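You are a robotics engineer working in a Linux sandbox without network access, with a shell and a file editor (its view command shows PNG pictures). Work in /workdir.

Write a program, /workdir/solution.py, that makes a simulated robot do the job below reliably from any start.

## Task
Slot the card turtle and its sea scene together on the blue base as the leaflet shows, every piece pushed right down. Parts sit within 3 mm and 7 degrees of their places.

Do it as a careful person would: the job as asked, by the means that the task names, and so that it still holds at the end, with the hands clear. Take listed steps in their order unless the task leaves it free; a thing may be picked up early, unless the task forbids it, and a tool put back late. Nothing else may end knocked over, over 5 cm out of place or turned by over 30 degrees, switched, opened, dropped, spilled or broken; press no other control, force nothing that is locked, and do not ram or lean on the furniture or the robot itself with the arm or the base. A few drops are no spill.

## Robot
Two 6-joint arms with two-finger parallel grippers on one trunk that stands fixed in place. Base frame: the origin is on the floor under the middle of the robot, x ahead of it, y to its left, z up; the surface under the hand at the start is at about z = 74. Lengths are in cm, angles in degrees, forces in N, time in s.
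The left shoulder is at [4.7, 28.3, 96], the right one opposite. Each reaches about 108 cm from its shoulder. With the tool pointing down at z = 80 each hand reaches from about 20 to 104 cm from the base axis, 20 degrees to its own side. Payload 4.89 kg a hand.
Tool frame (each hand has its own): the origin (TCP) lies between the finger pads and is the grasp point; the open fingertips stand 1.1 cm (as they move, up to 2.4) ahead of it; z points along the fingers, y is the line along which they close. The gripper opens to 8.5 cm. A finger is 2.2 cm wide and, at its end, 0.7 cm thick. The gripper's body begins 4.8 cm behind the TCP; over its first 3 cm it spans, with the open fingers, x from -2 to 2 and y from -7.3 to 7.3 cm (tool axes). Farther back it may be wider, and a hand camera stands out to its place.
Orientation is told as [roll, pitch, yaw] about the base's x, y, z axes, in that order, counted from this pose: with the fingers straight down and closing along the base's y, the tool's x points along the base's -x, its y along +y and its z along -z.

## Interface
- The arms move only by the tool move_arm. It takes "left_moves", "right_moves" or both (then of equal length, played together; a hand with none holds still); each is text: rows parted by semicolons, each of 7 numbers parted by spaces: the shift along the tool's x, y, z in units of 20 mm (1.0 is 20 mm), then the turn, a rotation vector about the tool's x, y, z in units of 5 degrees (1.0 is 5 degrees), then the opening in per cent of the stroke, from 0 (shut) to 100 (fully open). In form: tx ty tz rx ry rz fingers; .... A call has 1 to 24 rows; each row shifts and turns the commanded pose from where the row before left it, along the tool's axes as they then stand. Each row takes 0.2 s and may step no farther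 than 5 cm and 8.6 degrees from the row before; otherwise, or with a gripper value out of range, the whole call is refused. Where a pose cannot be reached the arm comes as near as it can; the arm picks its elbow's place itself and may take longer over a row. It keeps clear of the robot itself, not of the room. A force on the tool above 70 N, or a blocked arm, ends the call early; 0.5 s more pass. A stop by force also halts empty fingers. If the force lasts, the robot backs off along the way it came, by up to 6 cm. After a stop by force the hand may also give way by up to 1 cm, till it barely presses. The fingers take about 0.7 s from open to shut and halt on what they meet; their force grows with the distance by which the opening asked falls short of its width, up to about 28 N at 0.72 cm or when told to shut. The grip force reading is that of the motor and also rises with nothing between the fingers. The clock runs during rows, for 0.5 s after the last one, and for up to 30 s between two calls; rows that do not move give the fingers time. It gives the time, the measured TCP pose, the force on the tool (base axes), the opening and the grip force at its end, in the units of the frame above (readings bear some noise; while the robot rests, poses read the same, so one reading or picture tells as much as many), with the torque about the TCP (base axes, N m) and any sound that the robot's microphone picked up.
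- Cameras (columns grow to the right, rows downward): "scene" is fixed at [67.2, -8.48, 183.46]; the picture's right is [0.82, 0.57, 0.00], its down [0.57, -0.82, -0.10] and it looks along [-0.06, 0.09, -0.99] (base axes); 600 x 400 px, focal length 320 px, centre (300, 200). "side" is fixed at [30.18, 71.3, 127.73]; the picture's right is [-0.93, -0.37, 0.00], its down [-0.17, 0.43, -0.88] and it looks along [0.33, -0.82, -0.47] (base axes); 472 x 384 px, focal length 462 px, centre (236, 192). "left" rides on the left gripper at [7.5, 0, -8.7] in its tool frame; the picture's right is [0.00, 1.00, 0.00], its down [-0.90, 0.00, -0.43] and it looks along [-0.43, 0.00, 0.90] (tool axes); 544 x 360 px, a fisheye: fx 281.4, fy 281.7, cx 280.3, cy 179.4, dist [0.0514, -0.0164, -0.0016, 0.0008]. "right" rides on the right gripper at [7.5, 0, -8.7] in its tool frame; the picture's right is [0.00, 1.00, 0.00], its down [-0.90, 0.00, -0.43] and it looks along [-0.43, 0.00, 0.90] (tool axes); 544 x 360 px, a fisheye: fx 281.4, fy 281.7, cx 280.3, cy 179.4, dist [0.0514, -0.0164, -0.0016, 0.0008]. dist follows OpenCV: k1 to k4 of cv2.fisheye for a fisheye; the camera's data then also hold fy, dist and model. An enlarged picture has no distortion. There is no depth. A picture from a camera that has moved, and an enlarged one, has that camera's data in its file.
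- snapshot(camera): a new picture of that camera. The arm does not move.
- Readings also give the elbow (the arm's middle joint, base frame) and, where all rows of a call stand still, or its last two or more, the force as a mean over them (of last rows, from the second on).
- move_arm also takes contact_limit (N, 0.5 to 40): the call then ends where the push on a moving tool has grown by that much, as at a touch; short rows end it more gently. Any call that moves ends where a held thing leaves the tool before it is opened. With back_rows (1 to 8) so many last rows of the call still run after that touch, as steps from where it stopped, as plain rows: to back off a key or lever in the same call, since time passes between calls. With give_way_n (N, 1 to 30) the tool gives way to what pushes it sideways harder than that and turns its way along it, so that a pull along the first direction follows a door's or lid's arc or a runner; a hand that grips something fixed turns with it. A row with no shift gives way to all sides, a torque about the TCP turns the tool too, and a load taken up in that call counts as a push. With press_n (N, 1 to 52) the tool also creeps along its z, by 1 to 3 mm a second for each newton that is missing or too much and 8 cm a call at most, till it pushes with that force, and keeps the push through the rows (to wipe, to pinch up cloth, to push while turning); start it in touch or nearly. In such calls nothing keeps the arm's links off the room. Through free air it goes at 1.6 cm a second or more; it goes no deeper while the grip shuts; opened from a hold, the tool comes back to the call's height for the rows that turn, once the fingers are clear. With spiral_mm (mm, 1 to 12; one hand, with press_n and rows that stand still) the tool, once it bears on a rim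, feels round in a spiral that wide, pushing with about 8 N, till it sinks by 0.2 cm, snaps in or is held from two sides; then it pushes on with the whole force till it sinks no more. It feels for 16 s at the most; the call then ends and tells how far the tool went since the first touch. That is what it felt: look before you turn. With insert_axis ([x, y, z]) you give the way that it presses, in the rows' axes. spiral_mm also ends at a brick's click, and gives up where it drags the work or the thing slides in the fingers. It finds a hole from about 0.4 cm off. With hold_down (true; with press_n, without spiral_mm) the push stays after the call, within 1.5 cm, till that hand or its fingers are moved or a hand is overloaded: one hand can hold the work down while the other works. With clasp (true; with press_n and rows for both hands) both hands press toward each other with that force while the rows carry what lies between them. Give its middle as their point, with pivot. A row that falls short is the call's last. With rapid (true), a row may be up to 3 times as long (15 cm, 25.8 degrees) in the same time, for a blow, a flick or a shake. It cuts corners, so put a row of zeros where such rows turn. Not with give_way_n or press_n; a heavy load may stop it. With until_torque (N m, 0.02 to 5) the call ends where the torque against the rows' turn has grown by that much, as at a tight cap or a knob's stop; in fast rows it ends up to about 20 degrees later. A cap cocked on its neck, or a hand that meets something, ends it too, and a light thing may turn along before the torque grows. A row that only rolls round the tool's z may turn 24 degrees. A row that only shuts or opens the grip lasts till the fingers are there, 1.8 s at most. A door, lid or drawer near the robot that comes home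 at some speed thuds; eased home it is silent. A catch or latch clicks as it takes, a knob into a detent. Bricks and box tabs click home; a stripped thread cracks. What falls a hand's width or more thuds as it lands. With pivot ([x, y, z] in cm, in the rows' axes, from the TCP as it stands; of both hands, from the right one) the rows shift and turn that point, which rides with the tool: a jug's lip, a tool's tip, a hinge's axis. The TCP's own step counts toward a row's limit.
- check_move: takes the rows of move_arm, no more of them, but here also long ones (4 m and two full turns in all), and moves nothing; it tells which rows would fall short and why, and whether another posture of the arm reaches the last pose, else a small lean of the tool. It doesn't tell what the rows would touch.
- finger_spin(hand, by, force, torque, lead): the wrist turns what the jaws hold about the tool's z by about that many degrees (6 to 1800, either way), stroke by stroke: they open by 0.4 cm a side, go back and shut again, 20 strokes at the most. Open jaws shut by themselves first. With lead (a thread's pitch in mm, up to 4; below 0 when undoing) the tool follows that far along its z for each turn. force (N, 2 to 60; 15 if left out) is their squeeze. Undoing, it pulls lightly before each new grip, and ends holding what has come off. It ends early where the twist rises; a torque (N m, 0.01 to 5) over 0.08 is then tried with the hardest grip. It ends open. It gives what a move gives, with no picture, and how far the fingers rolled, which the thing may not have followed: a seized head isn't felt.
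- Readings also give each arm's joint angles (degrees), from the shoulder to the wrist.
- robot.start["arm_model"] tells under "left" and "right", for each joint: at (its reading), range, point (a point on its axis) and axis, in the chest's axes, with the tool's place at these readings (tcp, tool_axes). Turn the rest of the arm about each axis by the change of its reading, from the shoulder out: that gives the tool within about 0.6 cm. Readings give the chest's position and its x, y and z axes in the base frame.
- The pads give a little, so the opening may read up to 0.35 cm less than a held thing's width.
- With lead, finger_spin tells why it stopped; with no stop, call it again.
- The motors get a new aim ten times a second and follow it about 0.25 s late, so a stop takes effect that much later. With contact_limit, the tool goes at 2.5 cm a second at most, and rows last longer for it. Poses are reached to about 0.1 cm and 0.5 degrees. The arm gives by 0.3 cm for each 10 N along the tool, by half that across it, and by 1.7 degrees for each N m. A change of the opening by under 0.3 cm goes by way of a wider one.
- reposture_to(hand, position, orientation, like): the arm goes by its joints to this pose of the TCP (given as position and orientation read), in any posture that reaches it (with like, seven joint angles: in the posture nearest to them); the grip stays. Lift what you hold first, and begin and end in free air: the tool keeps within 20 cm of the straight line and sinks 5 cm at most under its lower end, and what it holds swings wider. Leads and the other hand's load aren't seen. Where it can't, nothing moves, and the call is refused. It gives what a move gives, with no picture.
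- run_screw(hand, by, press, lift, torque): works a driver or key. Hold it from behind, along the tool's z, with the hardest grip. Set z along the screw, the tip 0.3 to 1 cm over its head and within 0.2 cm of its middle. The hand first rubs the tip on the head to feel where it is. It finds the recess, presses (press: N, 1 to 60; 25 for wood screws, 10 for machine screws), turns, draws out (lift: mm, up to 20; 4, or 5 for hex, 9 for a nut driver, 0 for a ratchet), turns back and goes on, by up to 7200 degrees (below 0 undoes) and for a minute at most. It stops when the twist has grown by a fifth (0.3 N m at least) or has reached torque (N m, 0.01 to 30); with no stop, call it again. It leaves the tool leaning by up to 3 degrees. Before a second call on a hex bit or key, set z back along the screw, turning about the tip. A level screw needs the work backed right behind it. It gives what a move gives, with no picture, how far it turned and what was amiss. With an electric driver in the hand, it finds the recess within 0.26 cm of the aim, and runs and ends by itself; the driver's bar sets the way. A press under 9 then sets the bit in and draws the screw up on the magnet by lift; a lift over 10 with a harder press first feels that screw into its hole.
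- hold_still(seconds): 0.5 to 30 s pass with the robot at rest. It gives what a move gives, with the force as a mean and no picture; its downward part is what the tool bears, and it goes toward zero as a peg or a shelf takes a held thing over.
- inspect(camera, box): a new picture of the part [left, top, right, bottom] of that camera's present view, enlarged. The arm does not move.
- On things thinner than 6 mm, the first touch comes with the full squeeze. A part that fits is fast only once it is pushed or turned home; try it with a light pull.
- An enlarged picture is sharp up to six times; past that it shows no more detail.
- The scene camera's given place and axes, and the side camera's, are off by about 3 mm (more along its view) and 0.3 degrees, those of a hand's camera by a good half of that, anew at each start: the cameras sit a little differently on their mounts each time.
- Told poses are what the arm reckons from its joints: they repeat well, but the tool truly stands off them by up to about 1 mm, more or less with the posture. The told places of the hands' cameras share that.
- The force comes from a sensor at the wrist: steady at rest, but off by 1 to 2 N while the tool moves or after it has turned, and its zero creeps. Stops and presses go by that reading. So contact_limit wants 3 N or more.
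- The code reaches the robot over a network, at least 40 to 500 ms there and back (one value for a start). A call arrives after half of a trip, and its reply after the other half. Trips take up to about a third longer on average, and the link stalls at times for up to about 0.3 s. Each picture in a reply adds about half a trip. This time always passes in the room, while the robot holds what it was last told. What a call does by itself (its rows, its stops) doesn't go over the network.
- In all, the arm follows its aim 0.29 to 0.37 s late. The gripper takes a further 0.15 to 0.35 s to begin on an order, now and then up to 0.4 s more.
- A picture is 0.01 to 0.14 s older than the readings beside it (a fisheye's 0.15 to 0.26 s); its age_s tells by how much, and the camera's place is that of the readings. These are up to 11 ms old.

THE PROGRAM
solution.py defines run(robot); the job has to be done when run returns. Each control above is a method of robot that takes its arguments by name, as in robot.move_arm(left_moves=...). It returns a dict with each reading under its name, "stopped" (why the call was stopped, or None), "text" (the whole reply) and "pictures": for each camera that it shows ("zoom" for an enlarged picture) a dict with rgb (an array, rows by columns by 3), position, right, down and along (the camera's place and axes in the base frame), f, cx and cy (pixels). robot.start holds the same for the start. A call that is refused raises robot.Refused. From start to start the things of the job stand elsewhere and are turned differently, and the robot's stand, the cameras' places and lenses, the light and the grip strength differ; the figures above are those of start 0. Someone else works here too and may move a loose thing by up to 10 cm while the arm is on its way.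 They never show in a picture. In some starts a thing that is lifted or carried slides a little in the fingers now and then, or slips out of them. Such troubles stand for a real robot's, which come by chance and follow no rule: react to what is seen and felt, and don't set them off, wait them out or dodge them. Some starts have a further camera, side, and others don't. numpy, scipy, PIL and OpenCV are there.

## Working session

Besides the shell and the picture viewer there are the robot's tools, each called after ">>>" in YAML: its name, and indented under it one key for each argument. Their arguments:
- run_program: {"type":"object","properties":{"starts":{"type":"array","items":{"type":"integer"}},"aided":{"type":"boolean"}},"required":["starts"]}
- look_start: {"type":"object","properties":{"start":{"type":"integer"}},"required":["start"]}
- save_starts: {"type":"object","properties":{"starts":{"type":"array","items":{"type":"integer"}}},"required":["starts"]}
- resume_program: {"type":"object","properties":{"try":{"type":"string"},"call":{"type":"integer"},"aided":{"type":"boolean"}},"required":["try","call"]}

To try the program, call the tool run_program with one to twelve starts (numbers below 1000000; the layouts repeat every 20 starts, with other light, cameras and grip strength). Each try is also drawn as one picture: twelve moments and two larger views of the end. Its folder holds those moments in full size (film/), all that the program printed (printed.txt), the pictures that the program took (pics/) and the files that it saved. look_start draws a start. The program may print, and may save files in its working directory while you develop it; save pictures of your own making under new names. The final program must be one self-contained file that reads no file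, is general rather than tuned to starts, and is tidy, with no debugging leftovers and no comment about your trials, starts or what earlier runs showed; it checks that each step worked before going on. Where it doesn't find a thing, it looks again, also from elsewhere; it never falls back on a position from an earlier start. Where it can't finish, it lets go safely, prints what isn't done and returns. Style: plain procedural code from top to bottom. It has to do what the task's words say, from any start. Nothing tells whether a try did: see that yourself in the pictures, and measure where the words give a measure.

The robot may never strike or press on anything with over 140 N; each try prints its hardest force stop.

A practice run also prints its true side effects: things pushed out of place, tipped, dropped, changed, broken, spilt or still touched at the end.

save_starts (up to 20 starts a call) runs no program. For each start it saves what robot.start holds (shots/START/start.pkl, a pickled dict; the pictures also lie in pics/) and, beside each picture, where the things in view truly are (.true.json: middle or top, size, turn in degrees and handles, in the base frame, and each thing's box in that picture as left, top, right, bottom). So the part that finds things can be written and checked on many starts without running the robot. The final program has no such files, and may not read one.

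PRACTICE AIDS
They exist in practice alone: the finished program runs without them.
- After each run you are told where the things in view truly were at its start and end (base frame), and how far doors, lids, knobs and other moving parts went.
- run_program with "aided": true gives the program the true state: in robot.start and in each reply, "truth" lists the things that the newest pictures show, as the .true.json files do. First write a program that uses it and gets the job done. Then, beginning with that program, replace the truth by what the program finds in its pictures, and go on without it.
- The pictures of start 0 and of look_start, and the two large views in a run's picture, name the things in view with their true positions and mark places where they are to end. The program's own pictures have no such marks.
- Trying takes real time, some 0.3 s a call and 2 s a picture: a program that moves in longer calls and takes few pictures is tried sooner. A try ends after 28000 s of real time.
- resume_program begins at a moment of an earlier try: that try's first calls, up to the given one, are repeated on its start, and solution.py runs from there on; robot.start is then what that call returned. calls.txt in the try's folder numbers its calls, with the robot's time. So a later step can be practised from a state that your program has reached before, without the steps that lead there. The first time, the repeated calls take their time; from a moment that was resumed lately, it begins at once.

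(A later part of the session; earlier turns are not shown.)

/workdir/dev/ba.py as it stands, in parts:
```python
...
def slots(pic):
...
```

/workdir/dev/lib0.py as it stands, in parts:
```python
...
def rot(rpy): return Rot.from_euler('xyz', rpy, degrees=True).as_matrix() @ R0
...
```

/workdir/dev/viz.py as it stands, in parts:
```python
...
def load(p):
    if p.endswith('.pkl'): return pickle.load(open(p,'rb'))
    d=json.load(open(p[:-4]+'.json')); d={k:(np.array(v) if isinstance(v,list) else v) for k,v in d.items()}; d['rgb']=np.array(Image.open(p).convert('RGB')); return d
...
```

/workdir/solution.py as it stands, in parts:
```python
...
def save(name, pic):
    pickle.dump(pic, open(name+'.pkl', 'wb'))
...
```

View /workdir/pics/a.png

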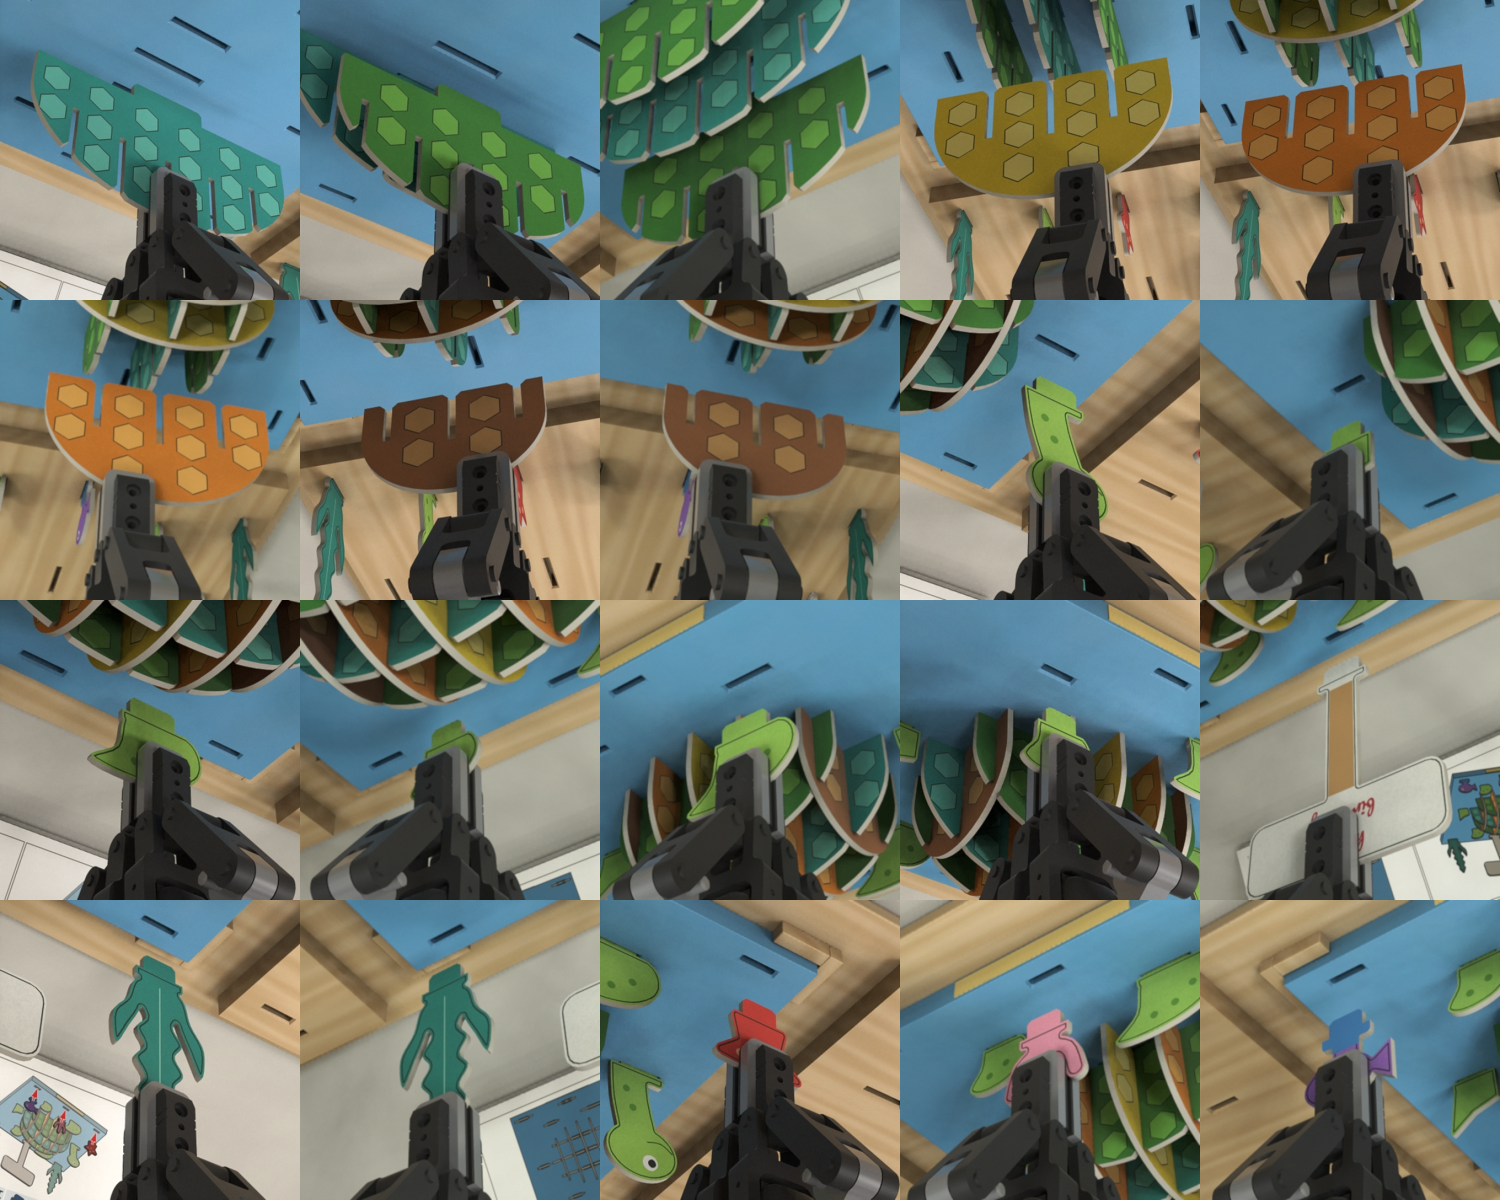

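View /workdir/pics/b.png

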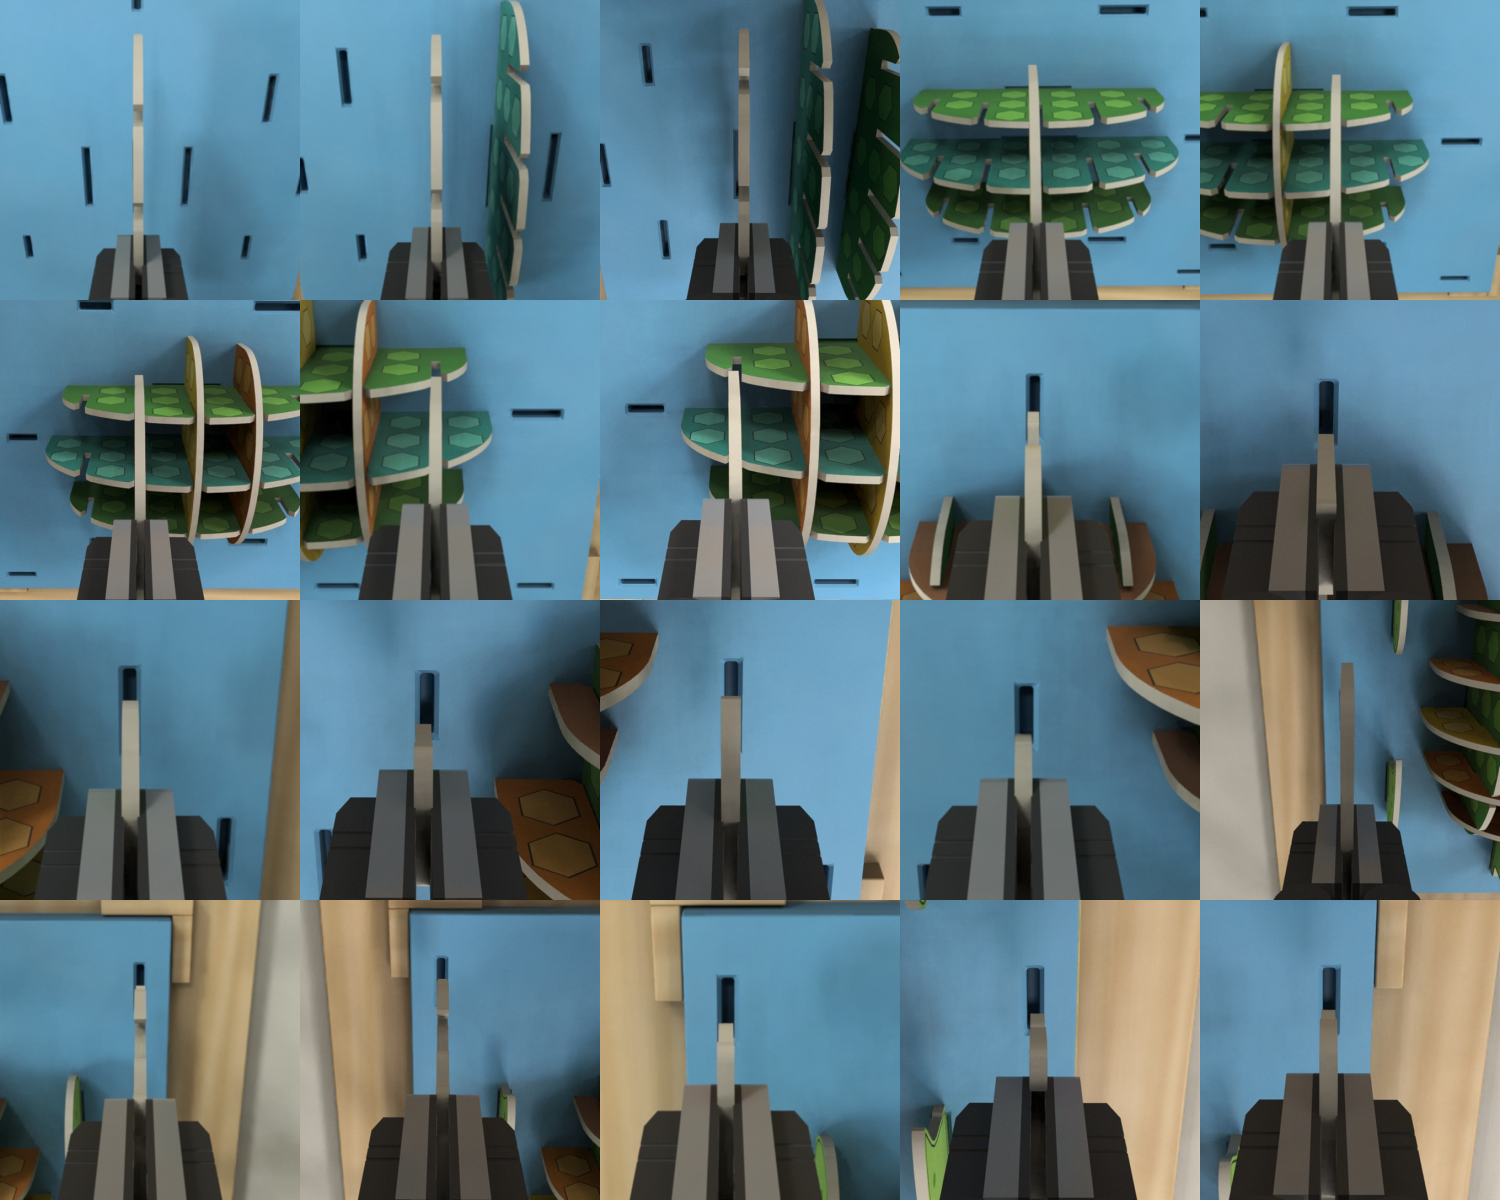

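```bash
cd /workdir; cat runs/005_start0/solution.py | tail -30; cat runs/006_start0/solution.py | tail -25; python -c "
import sys; sys.path.insert(0,'dev')
from viz import *
L=['005_start0/left_all','005_start0/right_all','006_start0/left_0','006_start0/right_3','009_start0/fin0','009_start0/fin1']
ims=[cv2.resize(load(f'runs/{k}.pkl')['rgb'],(544,544),interpolation=cv2.INTER_AREA) for k in L]
print([load(f'runs/{k}.pkl')['rgb'].shape for k in L])
Image.fromarray(np.vstack([np.hstack(ims[i*3:i*3+3]) for i in range(2)])).save('pics/a.png')
"
```

```text
    pickle.dump(pic, open(name+'.pkl', 'wb'))
def zoom(robot, cam, box, name):
    r = robot.inspect(camera=cam, box=[int(b) for b in box]); p = r['pictures']['zoom']; save(name, p)
    print(name, {k: (v.shape if k == 'rgb' else v) for k, v in p.items()}); return p
def snap(robot, cam, name):
    r = robot.snapshot(camera=cam); p = r['pictures'][cam]; save(name, p); return p
def project(pic, P):
    d = np.asarray(P, float) - pic['position']
    x, y, z = d @ pic['right'], d @ pic['down'], d @ pic['along']
    if pic.get('model') == 'fisheye':
        r = np.hypot(x, y) + 1e-9; th = np.arctan2(r, z); k = pic['dist']
        s = th*(1+k[0]*th**2+k[1]*th**4+k[2]*th**6+k[3]*th**8)/r
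        return np.stack([pic['cx']+pic['f']*x*s, pic['cy']+pic['fy']*y*s], -1)
    return np.stack([pic['cx']+pic['f']*x/z, pic['cy']+pic['f']*y/z], -1)
def campose(h):
    p, R = pose(h); c = dict(S['start']['pictures'][h]); c['position'] = p + R @ np.array([7.5, 0, -8.7])
    c['right'] = R @ [0, 1, 0]; c['down'] = R @ [-0.9018, 0, -0.4321]; c['along'] = R @ [-0.4321, 0, 0.9018]
    return c
def zoom_at(robot, h, pts, name, minsize=90):
    uv = project(campose(h), pts); lo, hi = uv.min(0), uv.max(0); c = (lo+hi)/2; s = max((hi-lo).max(), minsize)/2
    b = np.array([c[0]-s, c[1]-s, c[0]+s, c[1]+s]); b = np.clip(b, 0, [544, 360, 544, 360])
    p = robot.inspect(camera=h, box=[int(v) for v in b])['pictures']['zoom']; save(name, p); return p
def run(robot):
    S['last'] = S['start'] = robot.start
    for h, yb, ys in (('left', 24.8, 14), ('right', -40.4, -31)):
        for i, x in enumerate((52.4, 58.2, 64, 69.8, 75.6)):
            for nm, y, w in (('b', yb, 8.5), ('s', ys, 4)):
                r = goto(robot, h, [x-5, y, 95], rot([0, -25, 0]), still=1)
                if i == 0 and nm == 'b': snap(robot, h, h+'_all')
                zoom_at(robot, h, [[x, y-w, 76], [x, y+w, 76], [x, y-w, 86], [x, y+w, 86]], '%s_%s%d' % (h, nm, i))
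    a = np.radians(25.6 - aim_up); d = R @ np.array([-np.sin(a), 0, np.cos(a)])
    return np.array(target) - dist*d - R @ np.array([7.5, 0, -8.7]), R
def savepose(name):
    pickle.dump({k: v for k, v in S['last'].items() if k != 'pictures'}, open(name+'_r.pkl', 'wb'))
def run(robot):
    S['last'] = S['start'] = robot.start
    c = np.array([64, -8, 76.3]); corners = [c+[a, b, 0] for a in (-11, 11) for b in (-13, 13)]
    for h, sg in (('right', -1), ('left', 1)):
        k = 0
        for yaw, pitch, dist in ((0, 15, 33), (0, -20, 33), (90, 10, 33), (90, -15, 30), (45, 0, 40), (-45, 0, 30), (-90, 10, 33), (-90, -15, 36)):
            p, R = look_pose(c, dist, yaw, pitch)
            goto(robot, h, p, R, still=3); savepose('%s_%d' % (h, k))
            zoom_at(robot, h, corners, '%s_%d' % (h, k)); k += 1
        if h == 'right':
            for yaw, pitch in ((0, 15), (0, -25), (90, 0)):
                p, R = look_pose(c, 19, yaw, pitch, 10)
                goto(robot, h, p, R, still=3)
                zoom_at(robot, h, [c], 'slot_%d' % k); k += 1
            for i in range(4):
                goto(robot, h, p+[0,0,5], R, still=3)
            for i in range(4):
                r = S['last'] = robot.move_arm(right_moves='0 0 0 0 0 0 100;0 0 0 0 0 0 100'); print(r['right_position'], r['right_orientation'])
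            for i in range(6):
                r = S['last'] = robot.move_arm(right_moves='0.015 0 0 0 0 0 100;0 0 0 0 0 0 100'); print(r['right_position'], r['right_orientation'])
            goto(robot, h, [55, -45, 105], rot([0, 0, 0]))
[(360, 544, 3), (360, 544, 3), (544, 544, 3), (544, 544, 3), (544, 544, 3), (544, 544, 3)]
```

View /workdir/pics/a.png

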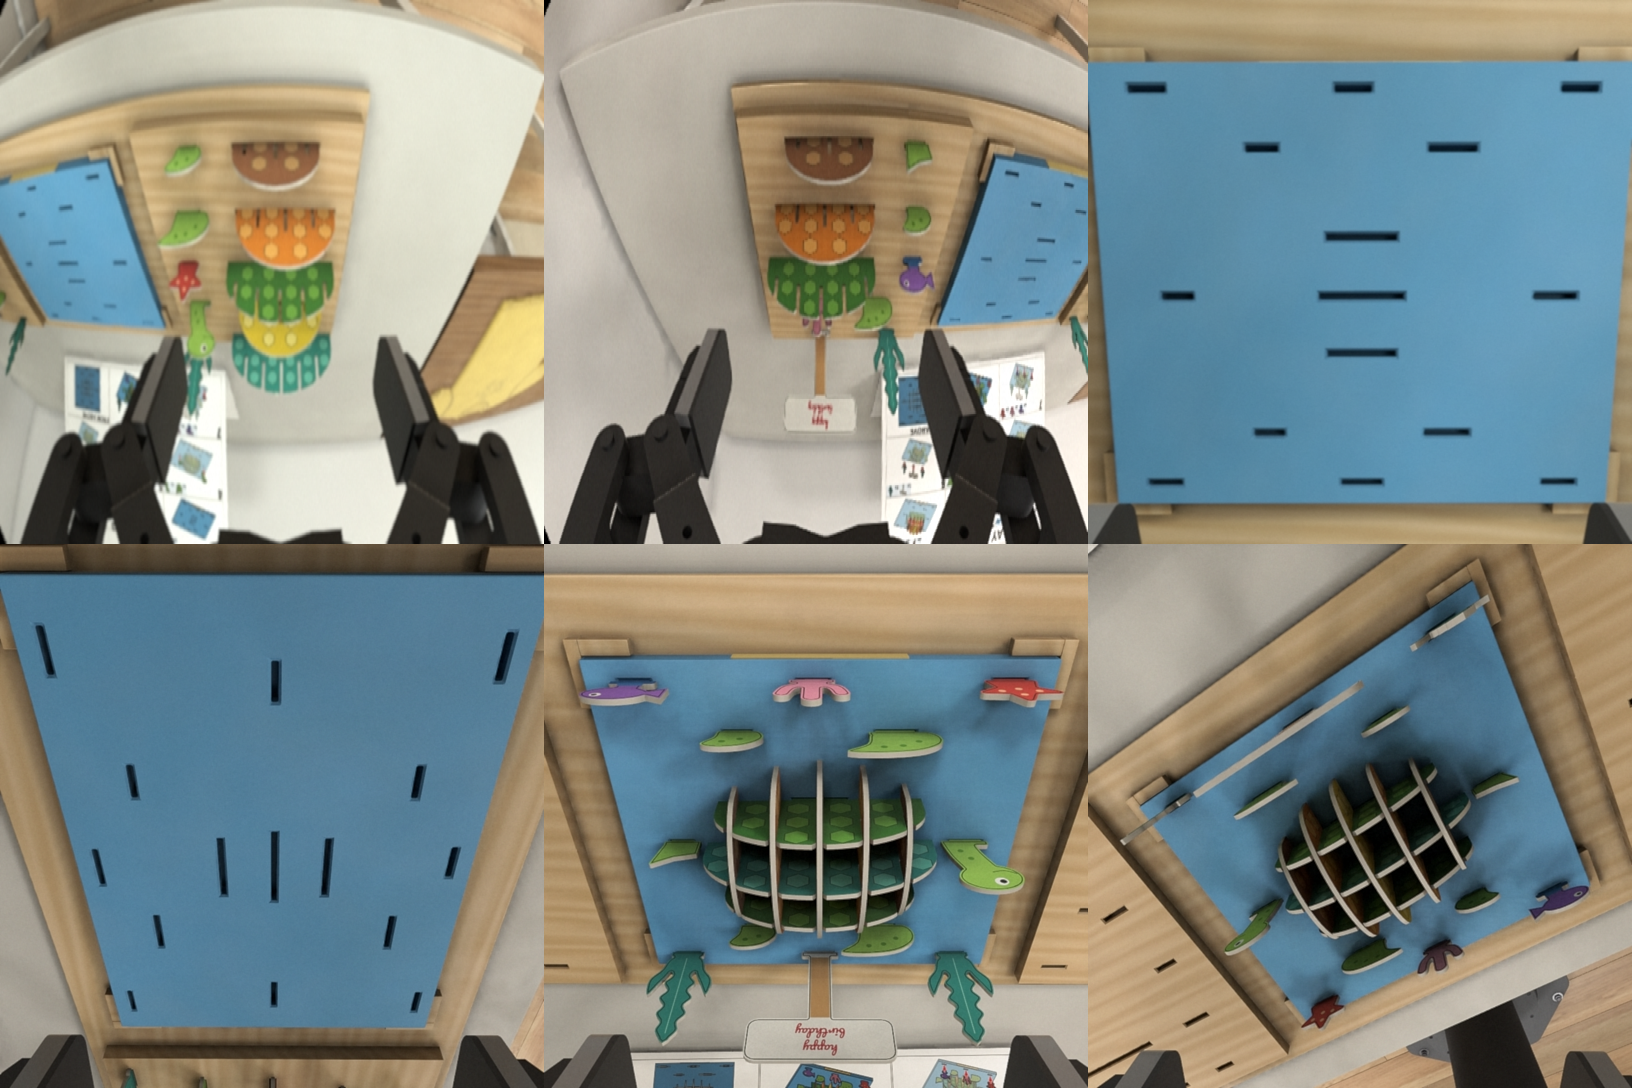

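```bash
cd /workdir; df -h . | tail -1; cat runs/009_start0/pics/$(ls runs/009_start0/pics | grep json | sed -n 8p); ls runs/009_start0/pics | head; python - <<'E'
import pickle,numpy as np
s=pickle.load(open('shots/3/start.pkl','rb'))
print(s.keys()); print({k:v for k,v in s['pictures']['left'].items() if k!='rgb'})
for j in s['arm_model']['left']['joints'] if isinstance(s['arm_model']['left'],dict) and 'joints' in s['arm_model']['left'] else [s['arm_model']['left']]: print(j)
import sys; sys.path.insert(0,'dev')
from lib0 import *
for k in (0,3,7):
    s=pickle.load(open(f'shots/{k}/start.pkl','rb'))
    for h in ('left','right'):
        c=s['pictures'][h]; R=rot(s[h+'_orientation']); print(R.T@(c['position']-np.array(s[h+'_position'])), R.T@np.array([c['right'],c['down'],c['along']]).T)
E
cat runs/009_start0/calls.txt | head -12
```

```text
/dev/vda        252G  1.7G   80G   2% /
{"position": [36.15, -25.54, 107.75], "right": [-0.5766, 0.817, 0.0016], "down": [0.6041, 0.4251, 0.6741], "along": [0.5501, 0.3897, -0.7387], "f": 1595.8, "cx": 306.3, "cy": 68.6, "age_s": 0.165}000_left.json
000_left.png
000_right.json
000_right.png
000_scene.json
000_scene.png
000_side.json
000_side.png
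013_zoom.json
013_zoom.png
dict_keys(['stopped', 'text', 't', 'left_position', 'left_orientation', 'left_wrist_force', 'left_moment', 'left_opening', 'left_grip_force', 'left_joint angles', 'left_elbow', 'right_position', 'right_orientation', 'right_wrist_force', 'right_moment', 'right_opening', 'right_grip_force', 'right_joint angles', 'right_elbow', 'chest position', 'chest axes', 'pictures', 'arm_model'])
{'position': array([ 41.94,  36.2 , 115.21]), 'right': array([-1.8e-03,  1.0e+00,  2.0e-04]), 'down': array([0.9025, 0.0015, 0.4307]), 'along': array([ 0.4307,  0.001 , -0.9025]), 'f': 281.4, 'cx': 280.3, 'cy': 179.4, 'fy': 281.7, 'dist': array([ 0.0514, -0.0164, -0.0016,  0.0008]), 'model': 'fisheye', 'age_s': 0.23}
{'at': [-10.18, -9.24, 0.0, 110.01, 100.72, 90.01, -10.15], 'range': [[-170.0, 170.0], [-95.0, 112.0], [0.0, 0.0], [2.0, 164.0], [-66.0, 273.0], [-170.0, 170.0], [-175.0, 175.0]], 'point': [[6.0, 42.0, 0.0], [8.44, 28.42, 0.0], [8.44, 28.42, 0.0], [-0.59, 40.11, 41.95], [37.31, 46.91, 34.62], [39.56, 34.41, 34.62], [49.39, 36.18, 24.61]], 'axis': [[0.0, 0.0, -1.0], [-0.1768, 0.9842, 0.0], [0.0, 0.0, 0.0], [-0.1768, 0.9842, 0.0], [0.1768, -0.9842, 0.0], [0.9842, 0.1768, -0.0009], [0.0009, 0.0001, 1.0]], 'slides': [False, False, False, False, False, False, False], 'tcp': [49.38, 36.18, 10.41], 'tool_axes': [[-1.0, -0.0006, 0.0009], [-0.0006, 1.0, -0.0001], [-0.0009, -0.0001, -1.0]]}
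[ 7.53  0.01 -8.77] [[-1.000e-04 -9.017e-01 -4.325e-01]
 [ 1.000e+00  1.000e-04 -3.000e-04]
 [ 2.000e-04 -4.325e-01  9.017e-01]]
[ 7.42 -0.05 -8.69] [[-9.000e-04 -9.018e-01 -4.321e-01]
 [ 1.000e+00 -8.000e-04 -3.000e-04]
 [-1.000e-04 -4.321e-01  9.018e-01]]
[ 7.46533009  0.02       -8.77698392] [[ 1.80034632e-03 -9.01746912e-01 -4.32274503e-01]
 [ 1.00000000e+00  1.50000000e-03  1.00000000e-03]
 [-1.96858104e-04 -4.32274503e-01  9.01746912e-01]]
[ 7.60512044  0.03510882 -8.65669166] [[ 1.50209211e-03 -9.01747087e-01 -4.32174503e-01]
 [ 1.00000057e+00  1.55428520e-03  1.26152641e-04]
 [ 5.47950010e-04 -4.32172449e-01  9.01748681e-01]]
[ 7.44 -0.01 -8.79] [[-0.0011 -0.9034 -0.4289]
 [ 1.     -0.0017  0.0012]
 [-0.0017 -0.4289  0.9034]]
[ 7.5748739   0.09       -8.67323385] [[-1.20191803e-03 -9.03349989e-01 -4.28924011e-01]
 [ 1.00000000e+00 -1.60000000e-03  5.00000000e-04]
 [-1.09790393e-03 -4.28924011e-01  9.03349989e-01]]
1 2.0 s move_arm
2 5.4 s move_arm
3 7.4 s move_arm
4 9.5 s move_arm
5 10.8 s move_arm
6 12.3 s move_arm
7 14.3 s move_arm
8 17.2 s move_arm
9 18.8 s move_arm
10 19.2 s inspect
11 19.8 s inspect
12 22.7 s move_arm
```

```bash
mkdir -p /workdir/src; cd /workdir; cat > src/a_geometry.py <<'E'
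"""Builds the card turtle and its sea scene on the blue base.

Poses are 4 x 4 matrices. Unless said otherwise they are in the frame of the blue base: the origin
is the middle of its top, x runs from the turtle's head to its tail, y from the front edge to the
back and z up. Lengths are in cm, angles in degrees.
"""
from types import SimpleNamespace

import cv2
import numpy as np
from scipy import ndimage
from scipy.optimize import least_squares
from scipy.spatial.transform import Rotation

HANDS = ("left", "right")
SIDE = {"left": -1, "right": 1}
OTHER = {"left": "right", "right": "left"}
FINGERTIP = 2.4  # the shut fingertips stand this far ahead of the TCP
SHUT, AJAR, READY = 0, 12, 22  # openings in per cent


class Trouble(Exception):
    """A step did not go as it should."""


# ---------------------------------------------------------------- geometry

def pose(position=(0, 0, 0), axes=np.eye(3)):
    result = np.eye(4)
    result[:3, :3], result[:3, 3] = axes, position
    return result


def shift(x, y, z):
    return pose((x, y, z))


def turn(axis, angle):
    return pose(axes=Rotation.from_euler(axis, angle, degrees=True).as_matrix())


def nudge(six):
    """The pose for a shift and a rotation vector, given as six numbers."""
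    return pose(six[:3], Rotation.from_rotvec(six[3:], degrees=True).as_matrix())


def difference(a, b):
    """The six numbers that nudge pose a, along its own axes, to pose b."""
    step = inverse(a) @ b
    return np.r_[step[:3, 3], Rotation.from_matrix(step[:3, :3]).as_rotvec(degrees=True)]


def inverse(a):
    return np.linalg.inv(a)


def place(a, points):
    return np.asarray(points, float) @ a[:3, :3].T + a[:3, 3]


def pointing_down(yaw, lean=0):
    """Tool axes with the fingers down and the camera in front, then leant back and turned."""
    return turn("z", yaw - 90) @ turn("y", -lean) @ turn("x", 180)
E
cat > src/c_robot.py <<'E'


# ---------------------------------------------------------------- moving the arms

def told_pose(reading, hand):
    """The measured tool pose in the robot's frame."""
    axes = Rotation.from_euler("xyz", reading[hand + "_orientation"], degrees=True).as_matrix()
    return pose(reading[hand + "_position"], axes @ np.diag([-1.0, 1.0, -1.0]))


def tool(job, hand):
    return inverse(job.base[hand]) @ told_pose(job.reading, hand)


def aim(job, hand):
    """The pose that the arm was last told to take."""
    return inverse(job.base[hand]) @ job.aim[hand]


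def rows_between(start, end, opening, step):
    whole = difference(start, end)
    count = int(max(1, np.ceil(np.linalg.norm(whole[:3]) / step), np.ceil(np.linalg.norm(whole[3:]) / 8.3)))
    poses = [start @ nudge(whole * i / count) for i in range(count + 1)]
    steps = [difference(a, b) / [2, 2, 2, 5, 5, 5] for a, b in zip(poses, poses[1:])]
    return [" ".join("%.4f" % value for value in (*row, opening)) for row in steps]


def drive(job, hand, goals, opening=None, step=4.5, rest=0, **options):
    """Moves one hand through the goals, and returns why it stopped early, if it did."""
    if opening is not None:
        job.opening[hand] = opening
    path = [aim(job, hand), *goals]
    rows = [row for a, b in zip(path, path[1:]) for row in rows_between(a, b, job.opening[hand], step)]
    rows += ["0 0 0 0 0 0 %.4f" % job.opening[hand]] * rest
    for first in range(0, len(rows), 24):
        job.reading = job.robot.move_arm(**{hand + "_moves": ";".join(rows[first:first + 24])}, **options)
        if job.reading["stopped"]:
            break
    # Rows are relative, so keep the reckoned aim tied to the readings without copying their play.
    error = difference(path[-1], tool(job, hand))
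    plain = not job.reading["stopped"] and "press_n" not in options
    job.aim[hand] = job.base[hand] @ path[-1] @ nudge(error * (0.3 if plain else 1.0))
    return job.reading["stopped"]


def move(job, hand, *goals, **options):
    """A move through free air."""
    stopped = drive(job, hand, goals, **options)
    if stopped:
        raise Trouble("the %s hand was %s" % (hand, stopped))


def reachable(job, hand, goal):
    step = difference(aim(job, hand), goal) / [2, 2, 2, 5, 5, 5]
    row = " ".join("%.4f" % value for value in (*step, job.opening[hand]))
    return "every row is in reach" in job.robot.check_move(**{hand + "_moves": row})["text"]


# ---------------------------------------------------------------- cameras

def camera_pose(picture):
    axes = Rotation.from_matrix(np.column_stack([picture["right"], picture["down"], picture["along"]]))
    return pose(picture["position"], axes.as_matrix())


def project(view, points):
    """Pixel places of points; the middle of the top left pixel is (0, 0)."""
    x, y, z = np.moveaxis(place(inverse(view.pose), points), -1, 0)
    lens = view.lens
    scale = 1 / np.maximum(z, 1e-3)
    if lens.get("model") == "fisheye":
        radius = np.hypot(x, y) + 1e-9
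        angle = np.arctan2(radius, z)
        scale = angle * np.polyval([*lens["dist"][::-1], 1], angle ** 2) / radius
    return np.stack([lens["cx"] + lens["f"] * x * scale, lens["cy"] + lens.get("fy", lens["f"]) * y * scale], -1) - 0.5


def sample(image, pixels, outside=0):
    """The image's values at the given pixel places, which may have any shape."""
    flat = np.asarray(pixels, np.float32).reshape(-1, 2)
    padded = np.pad(flat, ((0, -len(flat) % 1024), (0, 0))).reshape(-1, 1024, 2)
    values = cv2.remap(image, padded, None, cv2.INTER_LINEAR, borderValue=(outside,) * 4)
    return values.reshape(-1, *image.shape[2:])[:len(flat)].reshape(*np.shape(pixels)[:-1], *image.shape[2:])


def plane_grid(xs, ys):
    return np.stack([*np.meshgrid(xs, ys), np.zeros((len(ys), len(xs)))], -1)


def viewpoint(job, hand, target, distance, yaw, lean, above=10):
    """The tool pose that shows the target at that distance, so many degrees above the picture's middle."""
    axes = pointing_down(yaw, lean)
    spot = place(job.mount[hand] @ turn("x", above), (0, 0, distance))
    return shift(*(np.asarray(target) - place(axes, spot))) @ axes


def photograph(job, hand, points):
    """An enlarged picture of the points from where the hand is."""
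    lens = job.robot.start["pictures"][hand]
    size = np.array(lens["rgb"].shape[1::-1])
    pixels = project(SimpleNamespace(pose=tool(job, hand) @ job.mount[hand], lens=lens), points)
    low, high = pixels.min(0), pixels.max(0)
    half = np.clip((high - low).max() / 2, 45, size.min() / 2)
    middle = np.clip((low + high) / 2, half, size - half)
    box = [int(value) for value in (*(middle - half), *(middle + half))]
    picture = job.robot.inspect(camera=hand, box=box)["pictures"]["zoom"]
    told = camera_pose(picture)
    return SimpleNamespace(rgb=picture["rgb"], lens=picture, told=told,
                           pose=inverse(job.base[hand]) @ told @ job.mount_error[hand])


def box_around(low, high):
    return np.array([(x, y, z) for x in (low[0], high[0]) for y in (low[1], high[1]) for z in (low[2], high[2])])
E
python - <<'E'
exec(open('/workdir/src/a_geometry.py').read())
print(pointing_down(0).round(2)); print(pointing_down(-90).round(2)); print(pointing_down(0,20).round(2))
import sys; sys.path.insert(0,'/workdir/dev'); from lib0 import rot
print((turn('z',90)[:3,:3]@rot([0,-20,0])).round(2))
E
python - <<'E'
import pickle,numpy as np
from PIL import Image
import cv2
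ims=[pickle.load(open(f'/workdir/shots/{k}/start.pkl','rb'))['pictures']['scene'] for k in range(20)]
for p in ims: print(p['position'],p['along'],p['f'],p['rgb'].shape,p.get('model'))
Image.fromarray(np.vstack([np.hstack([cv2.resize(p['rgb'],(360,240),interpolation=cv2.INTER_AREA) for p in ims[i*5:i*5+5]]) for i in range(4)])).save('/workdir/pics/a.png')
E
```

```text
[[ 0. -1. -0.  0.]
 [-1. -0. -0.  0.]
 [ 0.  0. -1.  0.]
 [ 0.  0.  0.  1.]]
[[-1. -0. -0.  0.]
 [-0.  1.  0.  0.]
 [ 0.  0. -1.  0.]
 [ 0.  0.  0.  1.]]
[[ 0.   -1.   -0.    0.  ]
 [-0.94 -0.   -0.34  0.  ]
 [ 0.34  0.   -0.94  0.  ]
 [ 0.    0.    0.    1.  ]]
[[-0.   -1.    0.  ]
 [-0.94  0.    0.34]
 [-0.34  0.   -0.94]]
[ 67.2   -8.48 183.46] [-0.0599  0.0863 -0.9945] 319.8 (400, 600, 3) None
[ 27.45  24.25 179.13] [ 0.2738 -0.14   -0.9516] 424.1 (400, 600, 3) None
[ 79.92   5.13 181.62] [-0.2614  0.0788 -0.962 ] 440.6 (400, 600, 3) None
[ 80.75   7.34 182.6 ] [-0.2162  0.0355 -0.9757] 454.1 (400, 600, 3) None
[ 62.29 -25.32 179.43] [-0.0165  0.3195 -0.9475] 373.4 (400, 600, 3) None
[ 54.18 -26.66 179.93] [ 0.1096  0.276  -0.9549] 372.0 (400, 600, 3) None
[ 77.51 -20.51 177.16] [-0.2745  0.2313 -0.9333] 360.6 (400, 600, 3) None
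[ 79.02   5.41 181.5 ] [-0.2281 -0.0281 -0.9732] 496.4 (400, 600, 3) None
[ 66.77 -20.64 181.31] [ 0.003   0.2335 -0.9723] 370.0 (400, 600, 3) None
[ 71.53  -0.37 181.59] [-0.1565  0.1359 -0.9783] 362.0 (400, 600, 3) None
[ 53.76  -4.98 182.71] [ 0.2075  0.1265 -0.97  ] 482.8 (400, 600, 3) None
[ 42.25  19.08 179.58] [ 0.18   -0.1028 -0.9783] 380.3 (400, 600, 3) None
[ 51.52 -19.88 181.98] [ 0.1554  0.1998 -0.9674] 419.1 (400, 600, 3) None
[ 75.12 -11.17 182.67] [-0.0441  0.2267 -0.973 ] 333.6 (400, 600, 3) None
[ 45.66  -8.79 182.02] [ 0.2351  0.1545 -0.9596] 485.7 (400, 600, 3) None
[ 66.96   1.82 183.01] [-0.0536 -0.0532 -0.9971] 373.7 (400, 600, 3) None
[ 80.82  -0.6  179.17] [-0.27    0.1372 -0.953 ] 390.1 (400, 600, 3) None
[ 69.42 -22.35 216.73] [-0.0428  0.1643 -0.9855] 478.6 (400, 600, 3) None
[ 44.19  26.29 180.82] [ 0.1826 -0.0992 -0.9782] 345.9 (400, 600, 3) None
[ 15.86   2.15 213.65] [ 0.2647  0.0532 -0.9629] 549.5 (400, 600, 3) None
```

View /workdir/pics/a.png

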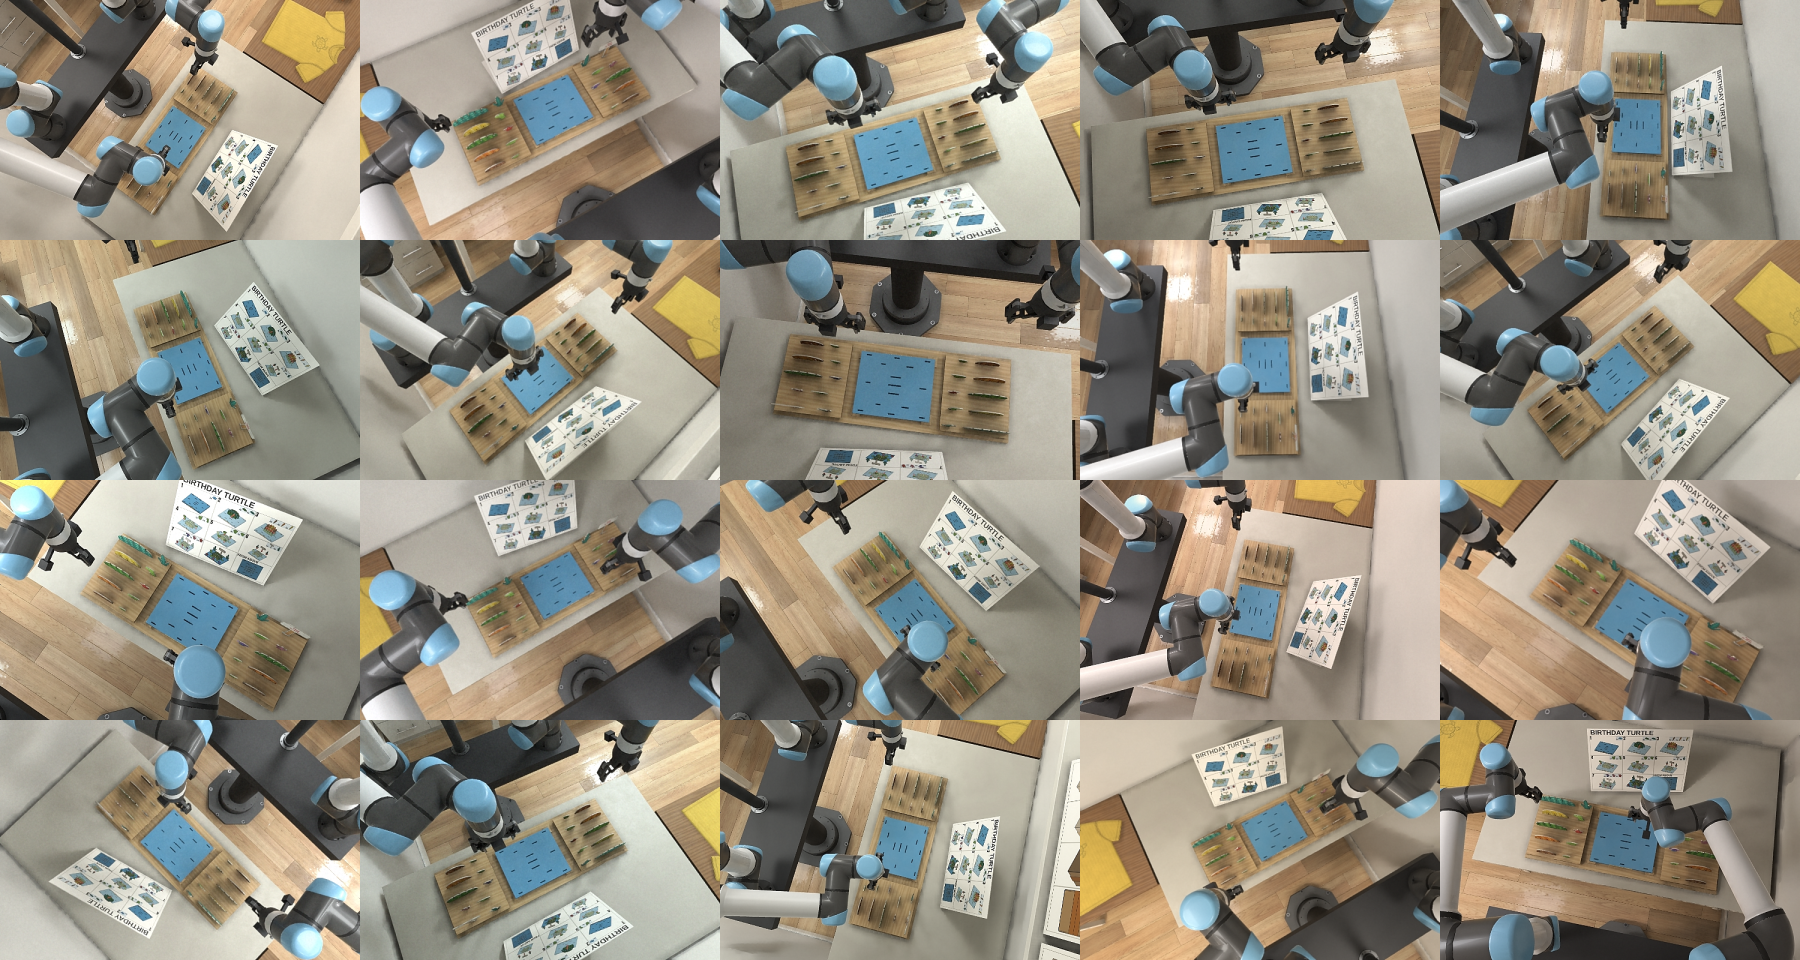

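```bash
cd /workdir; sed -i 's/turn("y", -lean) @ turn("x", 180)/turn("y", lean) @ turn("x", 180)/' src/a_geometry.py
python - <<'E'
exec(open('/workdir/src/a_geometry.py').read())
print(pointing_down(0,20).round(2))
E
cat > src/d_base.py <<'E'


# ---------------------------------------------------------------- finding the base

def blue_board(rgb):
    """Labels the blue regions of a picture, with their holes filled."""
    hue, saturation, value = np.moveaxis(cv2.cvtColor(cv2.GaussianBlur(rgb, (0, 0), 1), cv2.COLOR_RGB2HSV), -1, 0)
    blue = (hue > 88) & (hue < 118) & (saturation > 55) & (value > 45)
    return ndimage.label(ndimage.binary_fill_holes(blue))


def base_in(picture):
    """The rough pose of the blue base in the robot's frame, if the picture shows all of it."""
    xs, ys = np.arange(20, 120, 0.2), np.arange(-70, 70, 0.2)
    view = SimpleNamespace(pose=camera_pose(picture), lens=picture)
    labels, count = blue_board(sample(picture["rgb"], project(view, plane_grid(xs, ys) + (0, 0, WORK_HEIGHT))))
    for label in range(1, count + 1):
        rows, columns = np.nonzero(labels == label)
        centre, size, angle = cv2.minAreaRect(np.float32(np.c_[xs[columns], ys[rows]]))
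        if size[0] < size[1]:
            size, angle = size[::-1], angle + 90
        if np.allclose(size, BASE_SIZE, rtol=0.15) and len(rows) * 0.2 ** 2 > 0.85 * size[0] * size[1]:
            return shift(*centre, WORK_HEIGHT) @ turn("z", angle % 180 - 180)
    return None


def find_base(job):
    """Clears the view and finds the base, from above or else with the hands' cameras."""
    for hand in HANDS:
        move(job, hand, shift(50 * SIDE[hand], 45, 105) @ pointing_down(0), opening=SHUT)
    found = base_in(job.robot.snapshot(camera="scene")["pictures"]["scene"])
    for hand, ahead in [(hand, ahead) for ahead in (45, 65) for hand in HANDS]:
        if found is None:
            rest = aim(job, hand)
            move(job, hand, shift(12 * SIDE[hand], ahead, 116) @ pointing_down(0))
            found = base_in(job.robot.snapshot(camera=hand)["pictures"][hand])
            move(job, hand, rest)
    if found is None:
        raise Trouble("the blue base is not to be seen")
    job.base = dict.fromkeys(HANDS, found)


def slots_in(view):
    """Pairs each slot of the base that the view shows with its pixel place."""
    xs, ys = np.arange(-16, 16, 0.05), np.arange(-14, 14, 0.05)
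    grid = plane_grid(xs, ys) - (0, 0, SLOT_CHAMFER)
    flat = sample(view.rgb, project(view, grid))
    labels, count = blue_board(flat)
    if not count:
        return []
    board = labels == 1 + np.argmax(np.bincount(labels.ravel())[1:])
    blue = np.ascontiguousarray(flat[..., 2])
    shade = blue / np.maximum(cv2.medianBlur(blue, 41), 1.0)
    labels, count = ndimage.label((shade < 0.6) & board)
    pairs = []
    for label in range(1, count + 1):
        weights = np.clip((0.75 - shade) / 0.3, 0, 1) * ndimage.binary_dilation(labels == label, iterations=2)
        middle = np.tensordot(weights, grid, 2) / weights.sum()
        length = np.sqrt(12 * (weights * (grid[..., 0] - middle[0]) ** 2).sum() / weights.sum())
        x, y, slot_length = min(SLOTS, key=lambda slot: np.hypot(*(middle[:2] - slot[:2])))
        if np.hypot(middle[0] - x, middle[1] - y) < 1.4 and abs(length - slot_length) < 0.4:
            pairs.append(((x, y, -SLOT_CHAMFER), project(view, middle)))
    return pairs


def adjust(job, hand, sightings):
    """Fits the camera's place on the hand and the base's pose to the slots seen so far."""
    start = job.base[hand]

    def misses(values):
        base, mount, play = start @ nudge(values[:6]), nudge(values[6:12]), values[12:].reshape(-1, 6)
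        result = []
        for (view, pairs), loose in zip(sightings, play):
            moved = SimpleNamespace(pose=inverse(base) @ view.told @ mount @ nudge(loose), lens=view.lens)
            result.append((project(moved, [pair[0] for pair in pairs]) - [pair[1] for pair in pairs]).ravel() / 0.3)
        tilt = np.degrees(base[:2, 2]) / 0.04
        return np.concatenate([*result, tilt, values[6:12] / np.repeat([0.12, 0.2], 3), play.ravel() / 0.04])

    fit = least_squares(misses, np.zeros(12 + 6 * len(sightings)), loss="soft_l1")
    job.base[hand], job.mount_error[hand] = start @ nudge(fit.x[:6]), nudge(fit.x[6:12])
    return np.median(np.abs(fit.fun))


def calibrate(job, hand):
    """Learns where this arm finds the base, and how its camera sits, from views of the empty slots."""
    side, sightings, miss = SIDE[hand], [], np.inf
    corners = box_around((-13, -11.5, 0), (13, 11.5, 0))
    for yaw, lean, distance in CALIBRATION_VIEWS:
        if len(sightings) >= 5:
            break
        move(job, hand, viewpoint(job, hand, (0, 0, 0), distance, side * yaw, lean), rest=2)
        view = photograph(job, hand, corners)
        pairs = slots_in(view)
        if len(pairs) >= 10:
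            sightings.append((view, pairs))
            miss = adjust(job, hand, sightings)
    if len(sightings) < 3 or miss > 2.5:
        raise Trouble("the %s hand's camera cannot make out the slots of the base" % hand)
E
cat > src/b_kit.py <<'E'


# ---------------------------------------------------------------- the kit
WORK_HEIGHT = 76.0
BASE_SIZE = (27.0, 22.5)
SLOT_CHAMFER = 0.13
SLOTS = [(10.6,-10.1,1.86),(0.4,-10.1,1.86),(-10.8,-10.1,1.86),(5,7.3,1.66),(5,-7.3,1.66),(-4.6,7.3,2.46),(-4.6,-7.3,2.46),(0,3,3.66),(0,-3,3.66),(0,0,4.46),(9.6,0,1.66),(-10.1,0,2.26),(10.8,10.1,1.86),(-10.8,10.1,1.86),(0,10.1,2.26)]
CALIBRATION_VIEWS = [(0, -10, 34), (90, -10, 34), (60, 20, 36), (0, 20, 34), (-70, -10, 34), (30, 0, 38), (-30, 0, 32)]
E
cat > dev/t_cal.py <<'E'
import sys,pickle,time; sys.path.insert(0,'/workdir/dev')
for f in ('a_geometry','b_kit','c_robot','d_base'): exec(open(f'/workdir/src/{f}.py').read())
np.set_printoptions(precision=3,suppress=True,linewidth=150)
for k in range(20):
    s=pickle.load(open(f'/workdir/shots/{k}/start.pkl','rb')); b=base_in(s['pictures']['scene'])
    print(k, None if b is None else (b[:3,3], np.degrees(np.arctan2(b[1,0],b[0,0]))))
job=SimpleNamespace(base={h:shift(64.5,-8.4,76)@turn('z',-88) for h in HANDS},mount_error={h:np.eye(4) for h in HANDS})
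for h in HANDS:
    S=[]
    for k in range(8):
        p=pickle.load(open(f'/workdir/runs/006_start0/{h}_{k}.pkl','rb')); t=camera_pose(p)
        v=SimpleNamespace(rgb=p['rgb'],lens=p,told=t,pose=inverse(job.base[h])@t@job.mount_error[h])
        t0=time.time(); pr=slots_in(v); S.append((v,pr)); t1=time.time(); m=adjust(job,h,S)
        print(h,len(pr),round(m,2),difference(shift(64,-8,76.3)@turn('z',-90),job.base[h]),difference(np.eye(4),job.mount_error[h]),round(t1-t0,2),round(time.time()-t1,2))
E
python dev/t_cal.py
```

```text
[[ 0.   -1.   -0.    0.  ]
 [-0.94 -0.    0.34  0.  ]
 [-0.34  0.   -0.94  0.  ]
 [ 0.    0.    0.    1.  ]]
0 (array([64.2, -8.4, 76. ]), np.float64(-89.99999999999999))
1 (array([59.1,  1.7, 76. ]), np.float64(-89.99999999999999))
2 (array([63.4,  7.2, 76. ]), np.float64(-89.99999999999999))
3 (array([68.2,  6.8, 76. ]), np.float64(-89.99999999999999))
4 (array([68.935,  7.266, 76.   ]), np.float64(-89.53037118911742))
5 None
6 None
7 (array([64. ,  1.6, 76. ]), np.float64(-89.99999999999999))
8 None
9 (array([59. ,  6.3, 76. ]), np.float64(-89.99999999999999))
10 None
11 (array([63.7, -2.5, 76. ]), np.float64(-89.99999999999999))
12 None
13 (array([69.1,  7. , 76. ]), np.float64(-89.99999999999999))
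14 None
15 (array([64. , -3.2, 76. ]), np.float64(-89.99999999999999))
16 (array([58.899,  6.608, 76.   ]), np.float64(-90.49819946289061))
17 (array([64.4, -2.6, 76. ]), np.float64(-89.99999999999999))
18 (array([64.7,  6.6, 76. ]), np.float64(-89.99999999999999))
19 None
left 15 0.24 [-0.059  0.003  0.155  0.007  0.     0.116] [ 0.    -0.    -0.     0.274 -0.004 -0.001] 0.13 0.04
left 14 0.23 [-0.058 -0.092  0.101  0.006 -0.002  0.133] [ 0.    -0.032  0.051  0.383 -0.019 -0.014] 0.11 0.03
left 15 0.27 [-0.071 -0.018  0.101  0.044 -0.007  0.143] [-0.004 -0.005  0.063  0.302  0.027 -0.02 ] 0.1 0.08
left 15 0.25 [-0.071 -0.015  0.109  0.09  -0.005  0.077] [-0.    -0.028  0.055  0.256  0.009  0.05 ] 0.12 0.09
left 15 0.23 [-0.071 -0.014  0.111  0.087 -0.005  0.078] [ 0.001 -0.028  0.058  0.26   0.011  0.046] 0.1 0.21
left 15 0.23 [-0.067 -0.013  0.112  0.091  0.001  0.079] [-0.    -0.037  0.057  0.248  0.008  0.046] 0.14 0.28
left 15 0.24 [-0.063 -0.008  0.108  0.114  0.007  0.068] [ 0.003 -0.049  0.056  0.226 -0.009  0.048] 0.13 0.28
left 15 0.24 [-0.063 -0.01   0.106  0.111  0.016  0.05 ] [ 0.003 -0.055  0.051  0.212 -0.009  0.069] 0.13 0.28
right 15 0.24 [-0.018 -0.097  0.109 -0.002  0.004 -0.131] [ 0.     0.    -0.    -0.047 -0.106 -0.017] 0.11 0.04
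right 15 0.26 [-0.    -0.071  0.032  0.003  0.003 -0.058] [ 0.     0.041  0.073 -0.012 -0.123 -0.09 ] 0.09 0.03
right 15 0.29 [ 0.009  0.052  0.038  0.04   0.002 -0.019] [-0.028  0.12   0.107 -0.081 -0.061 -0.115] 0.11 0.07
right 15 0.26 [ 0.021  0.069  0.005  0.071  0.001 -0.069] [-0.037  0.095  0.143 -0.122 -0.071 -0.066] 0.12 0.08
right 15 0.24 [ 0.019  0.068  0.008  0.077 -0.    -0.071] [-0.04   0.096  0.145 -0.117 -0.068 -0.063] 0.09 0.12
right 15 0.23 [ 0.008  0.065  0.01   0.084  0.006 -0.066] [-0.028  0.095  0.149 -0.129 -0.075 -0.068] 0.1 0.16
right 15 0.26 [ 0.008  0.07   0.011  0.093  0.02  -0.056] [-0.036  0.085  0.149 -0.155 -0.066 -0.07 ] 0.1 0.17
right 15 0.25 [ 0.006  0.069  0.006  0.093  0.032 -0.07 ] [-0.037  0.076  0.153 -0.17  -0.062 -0.055] 0.13 0.32
```

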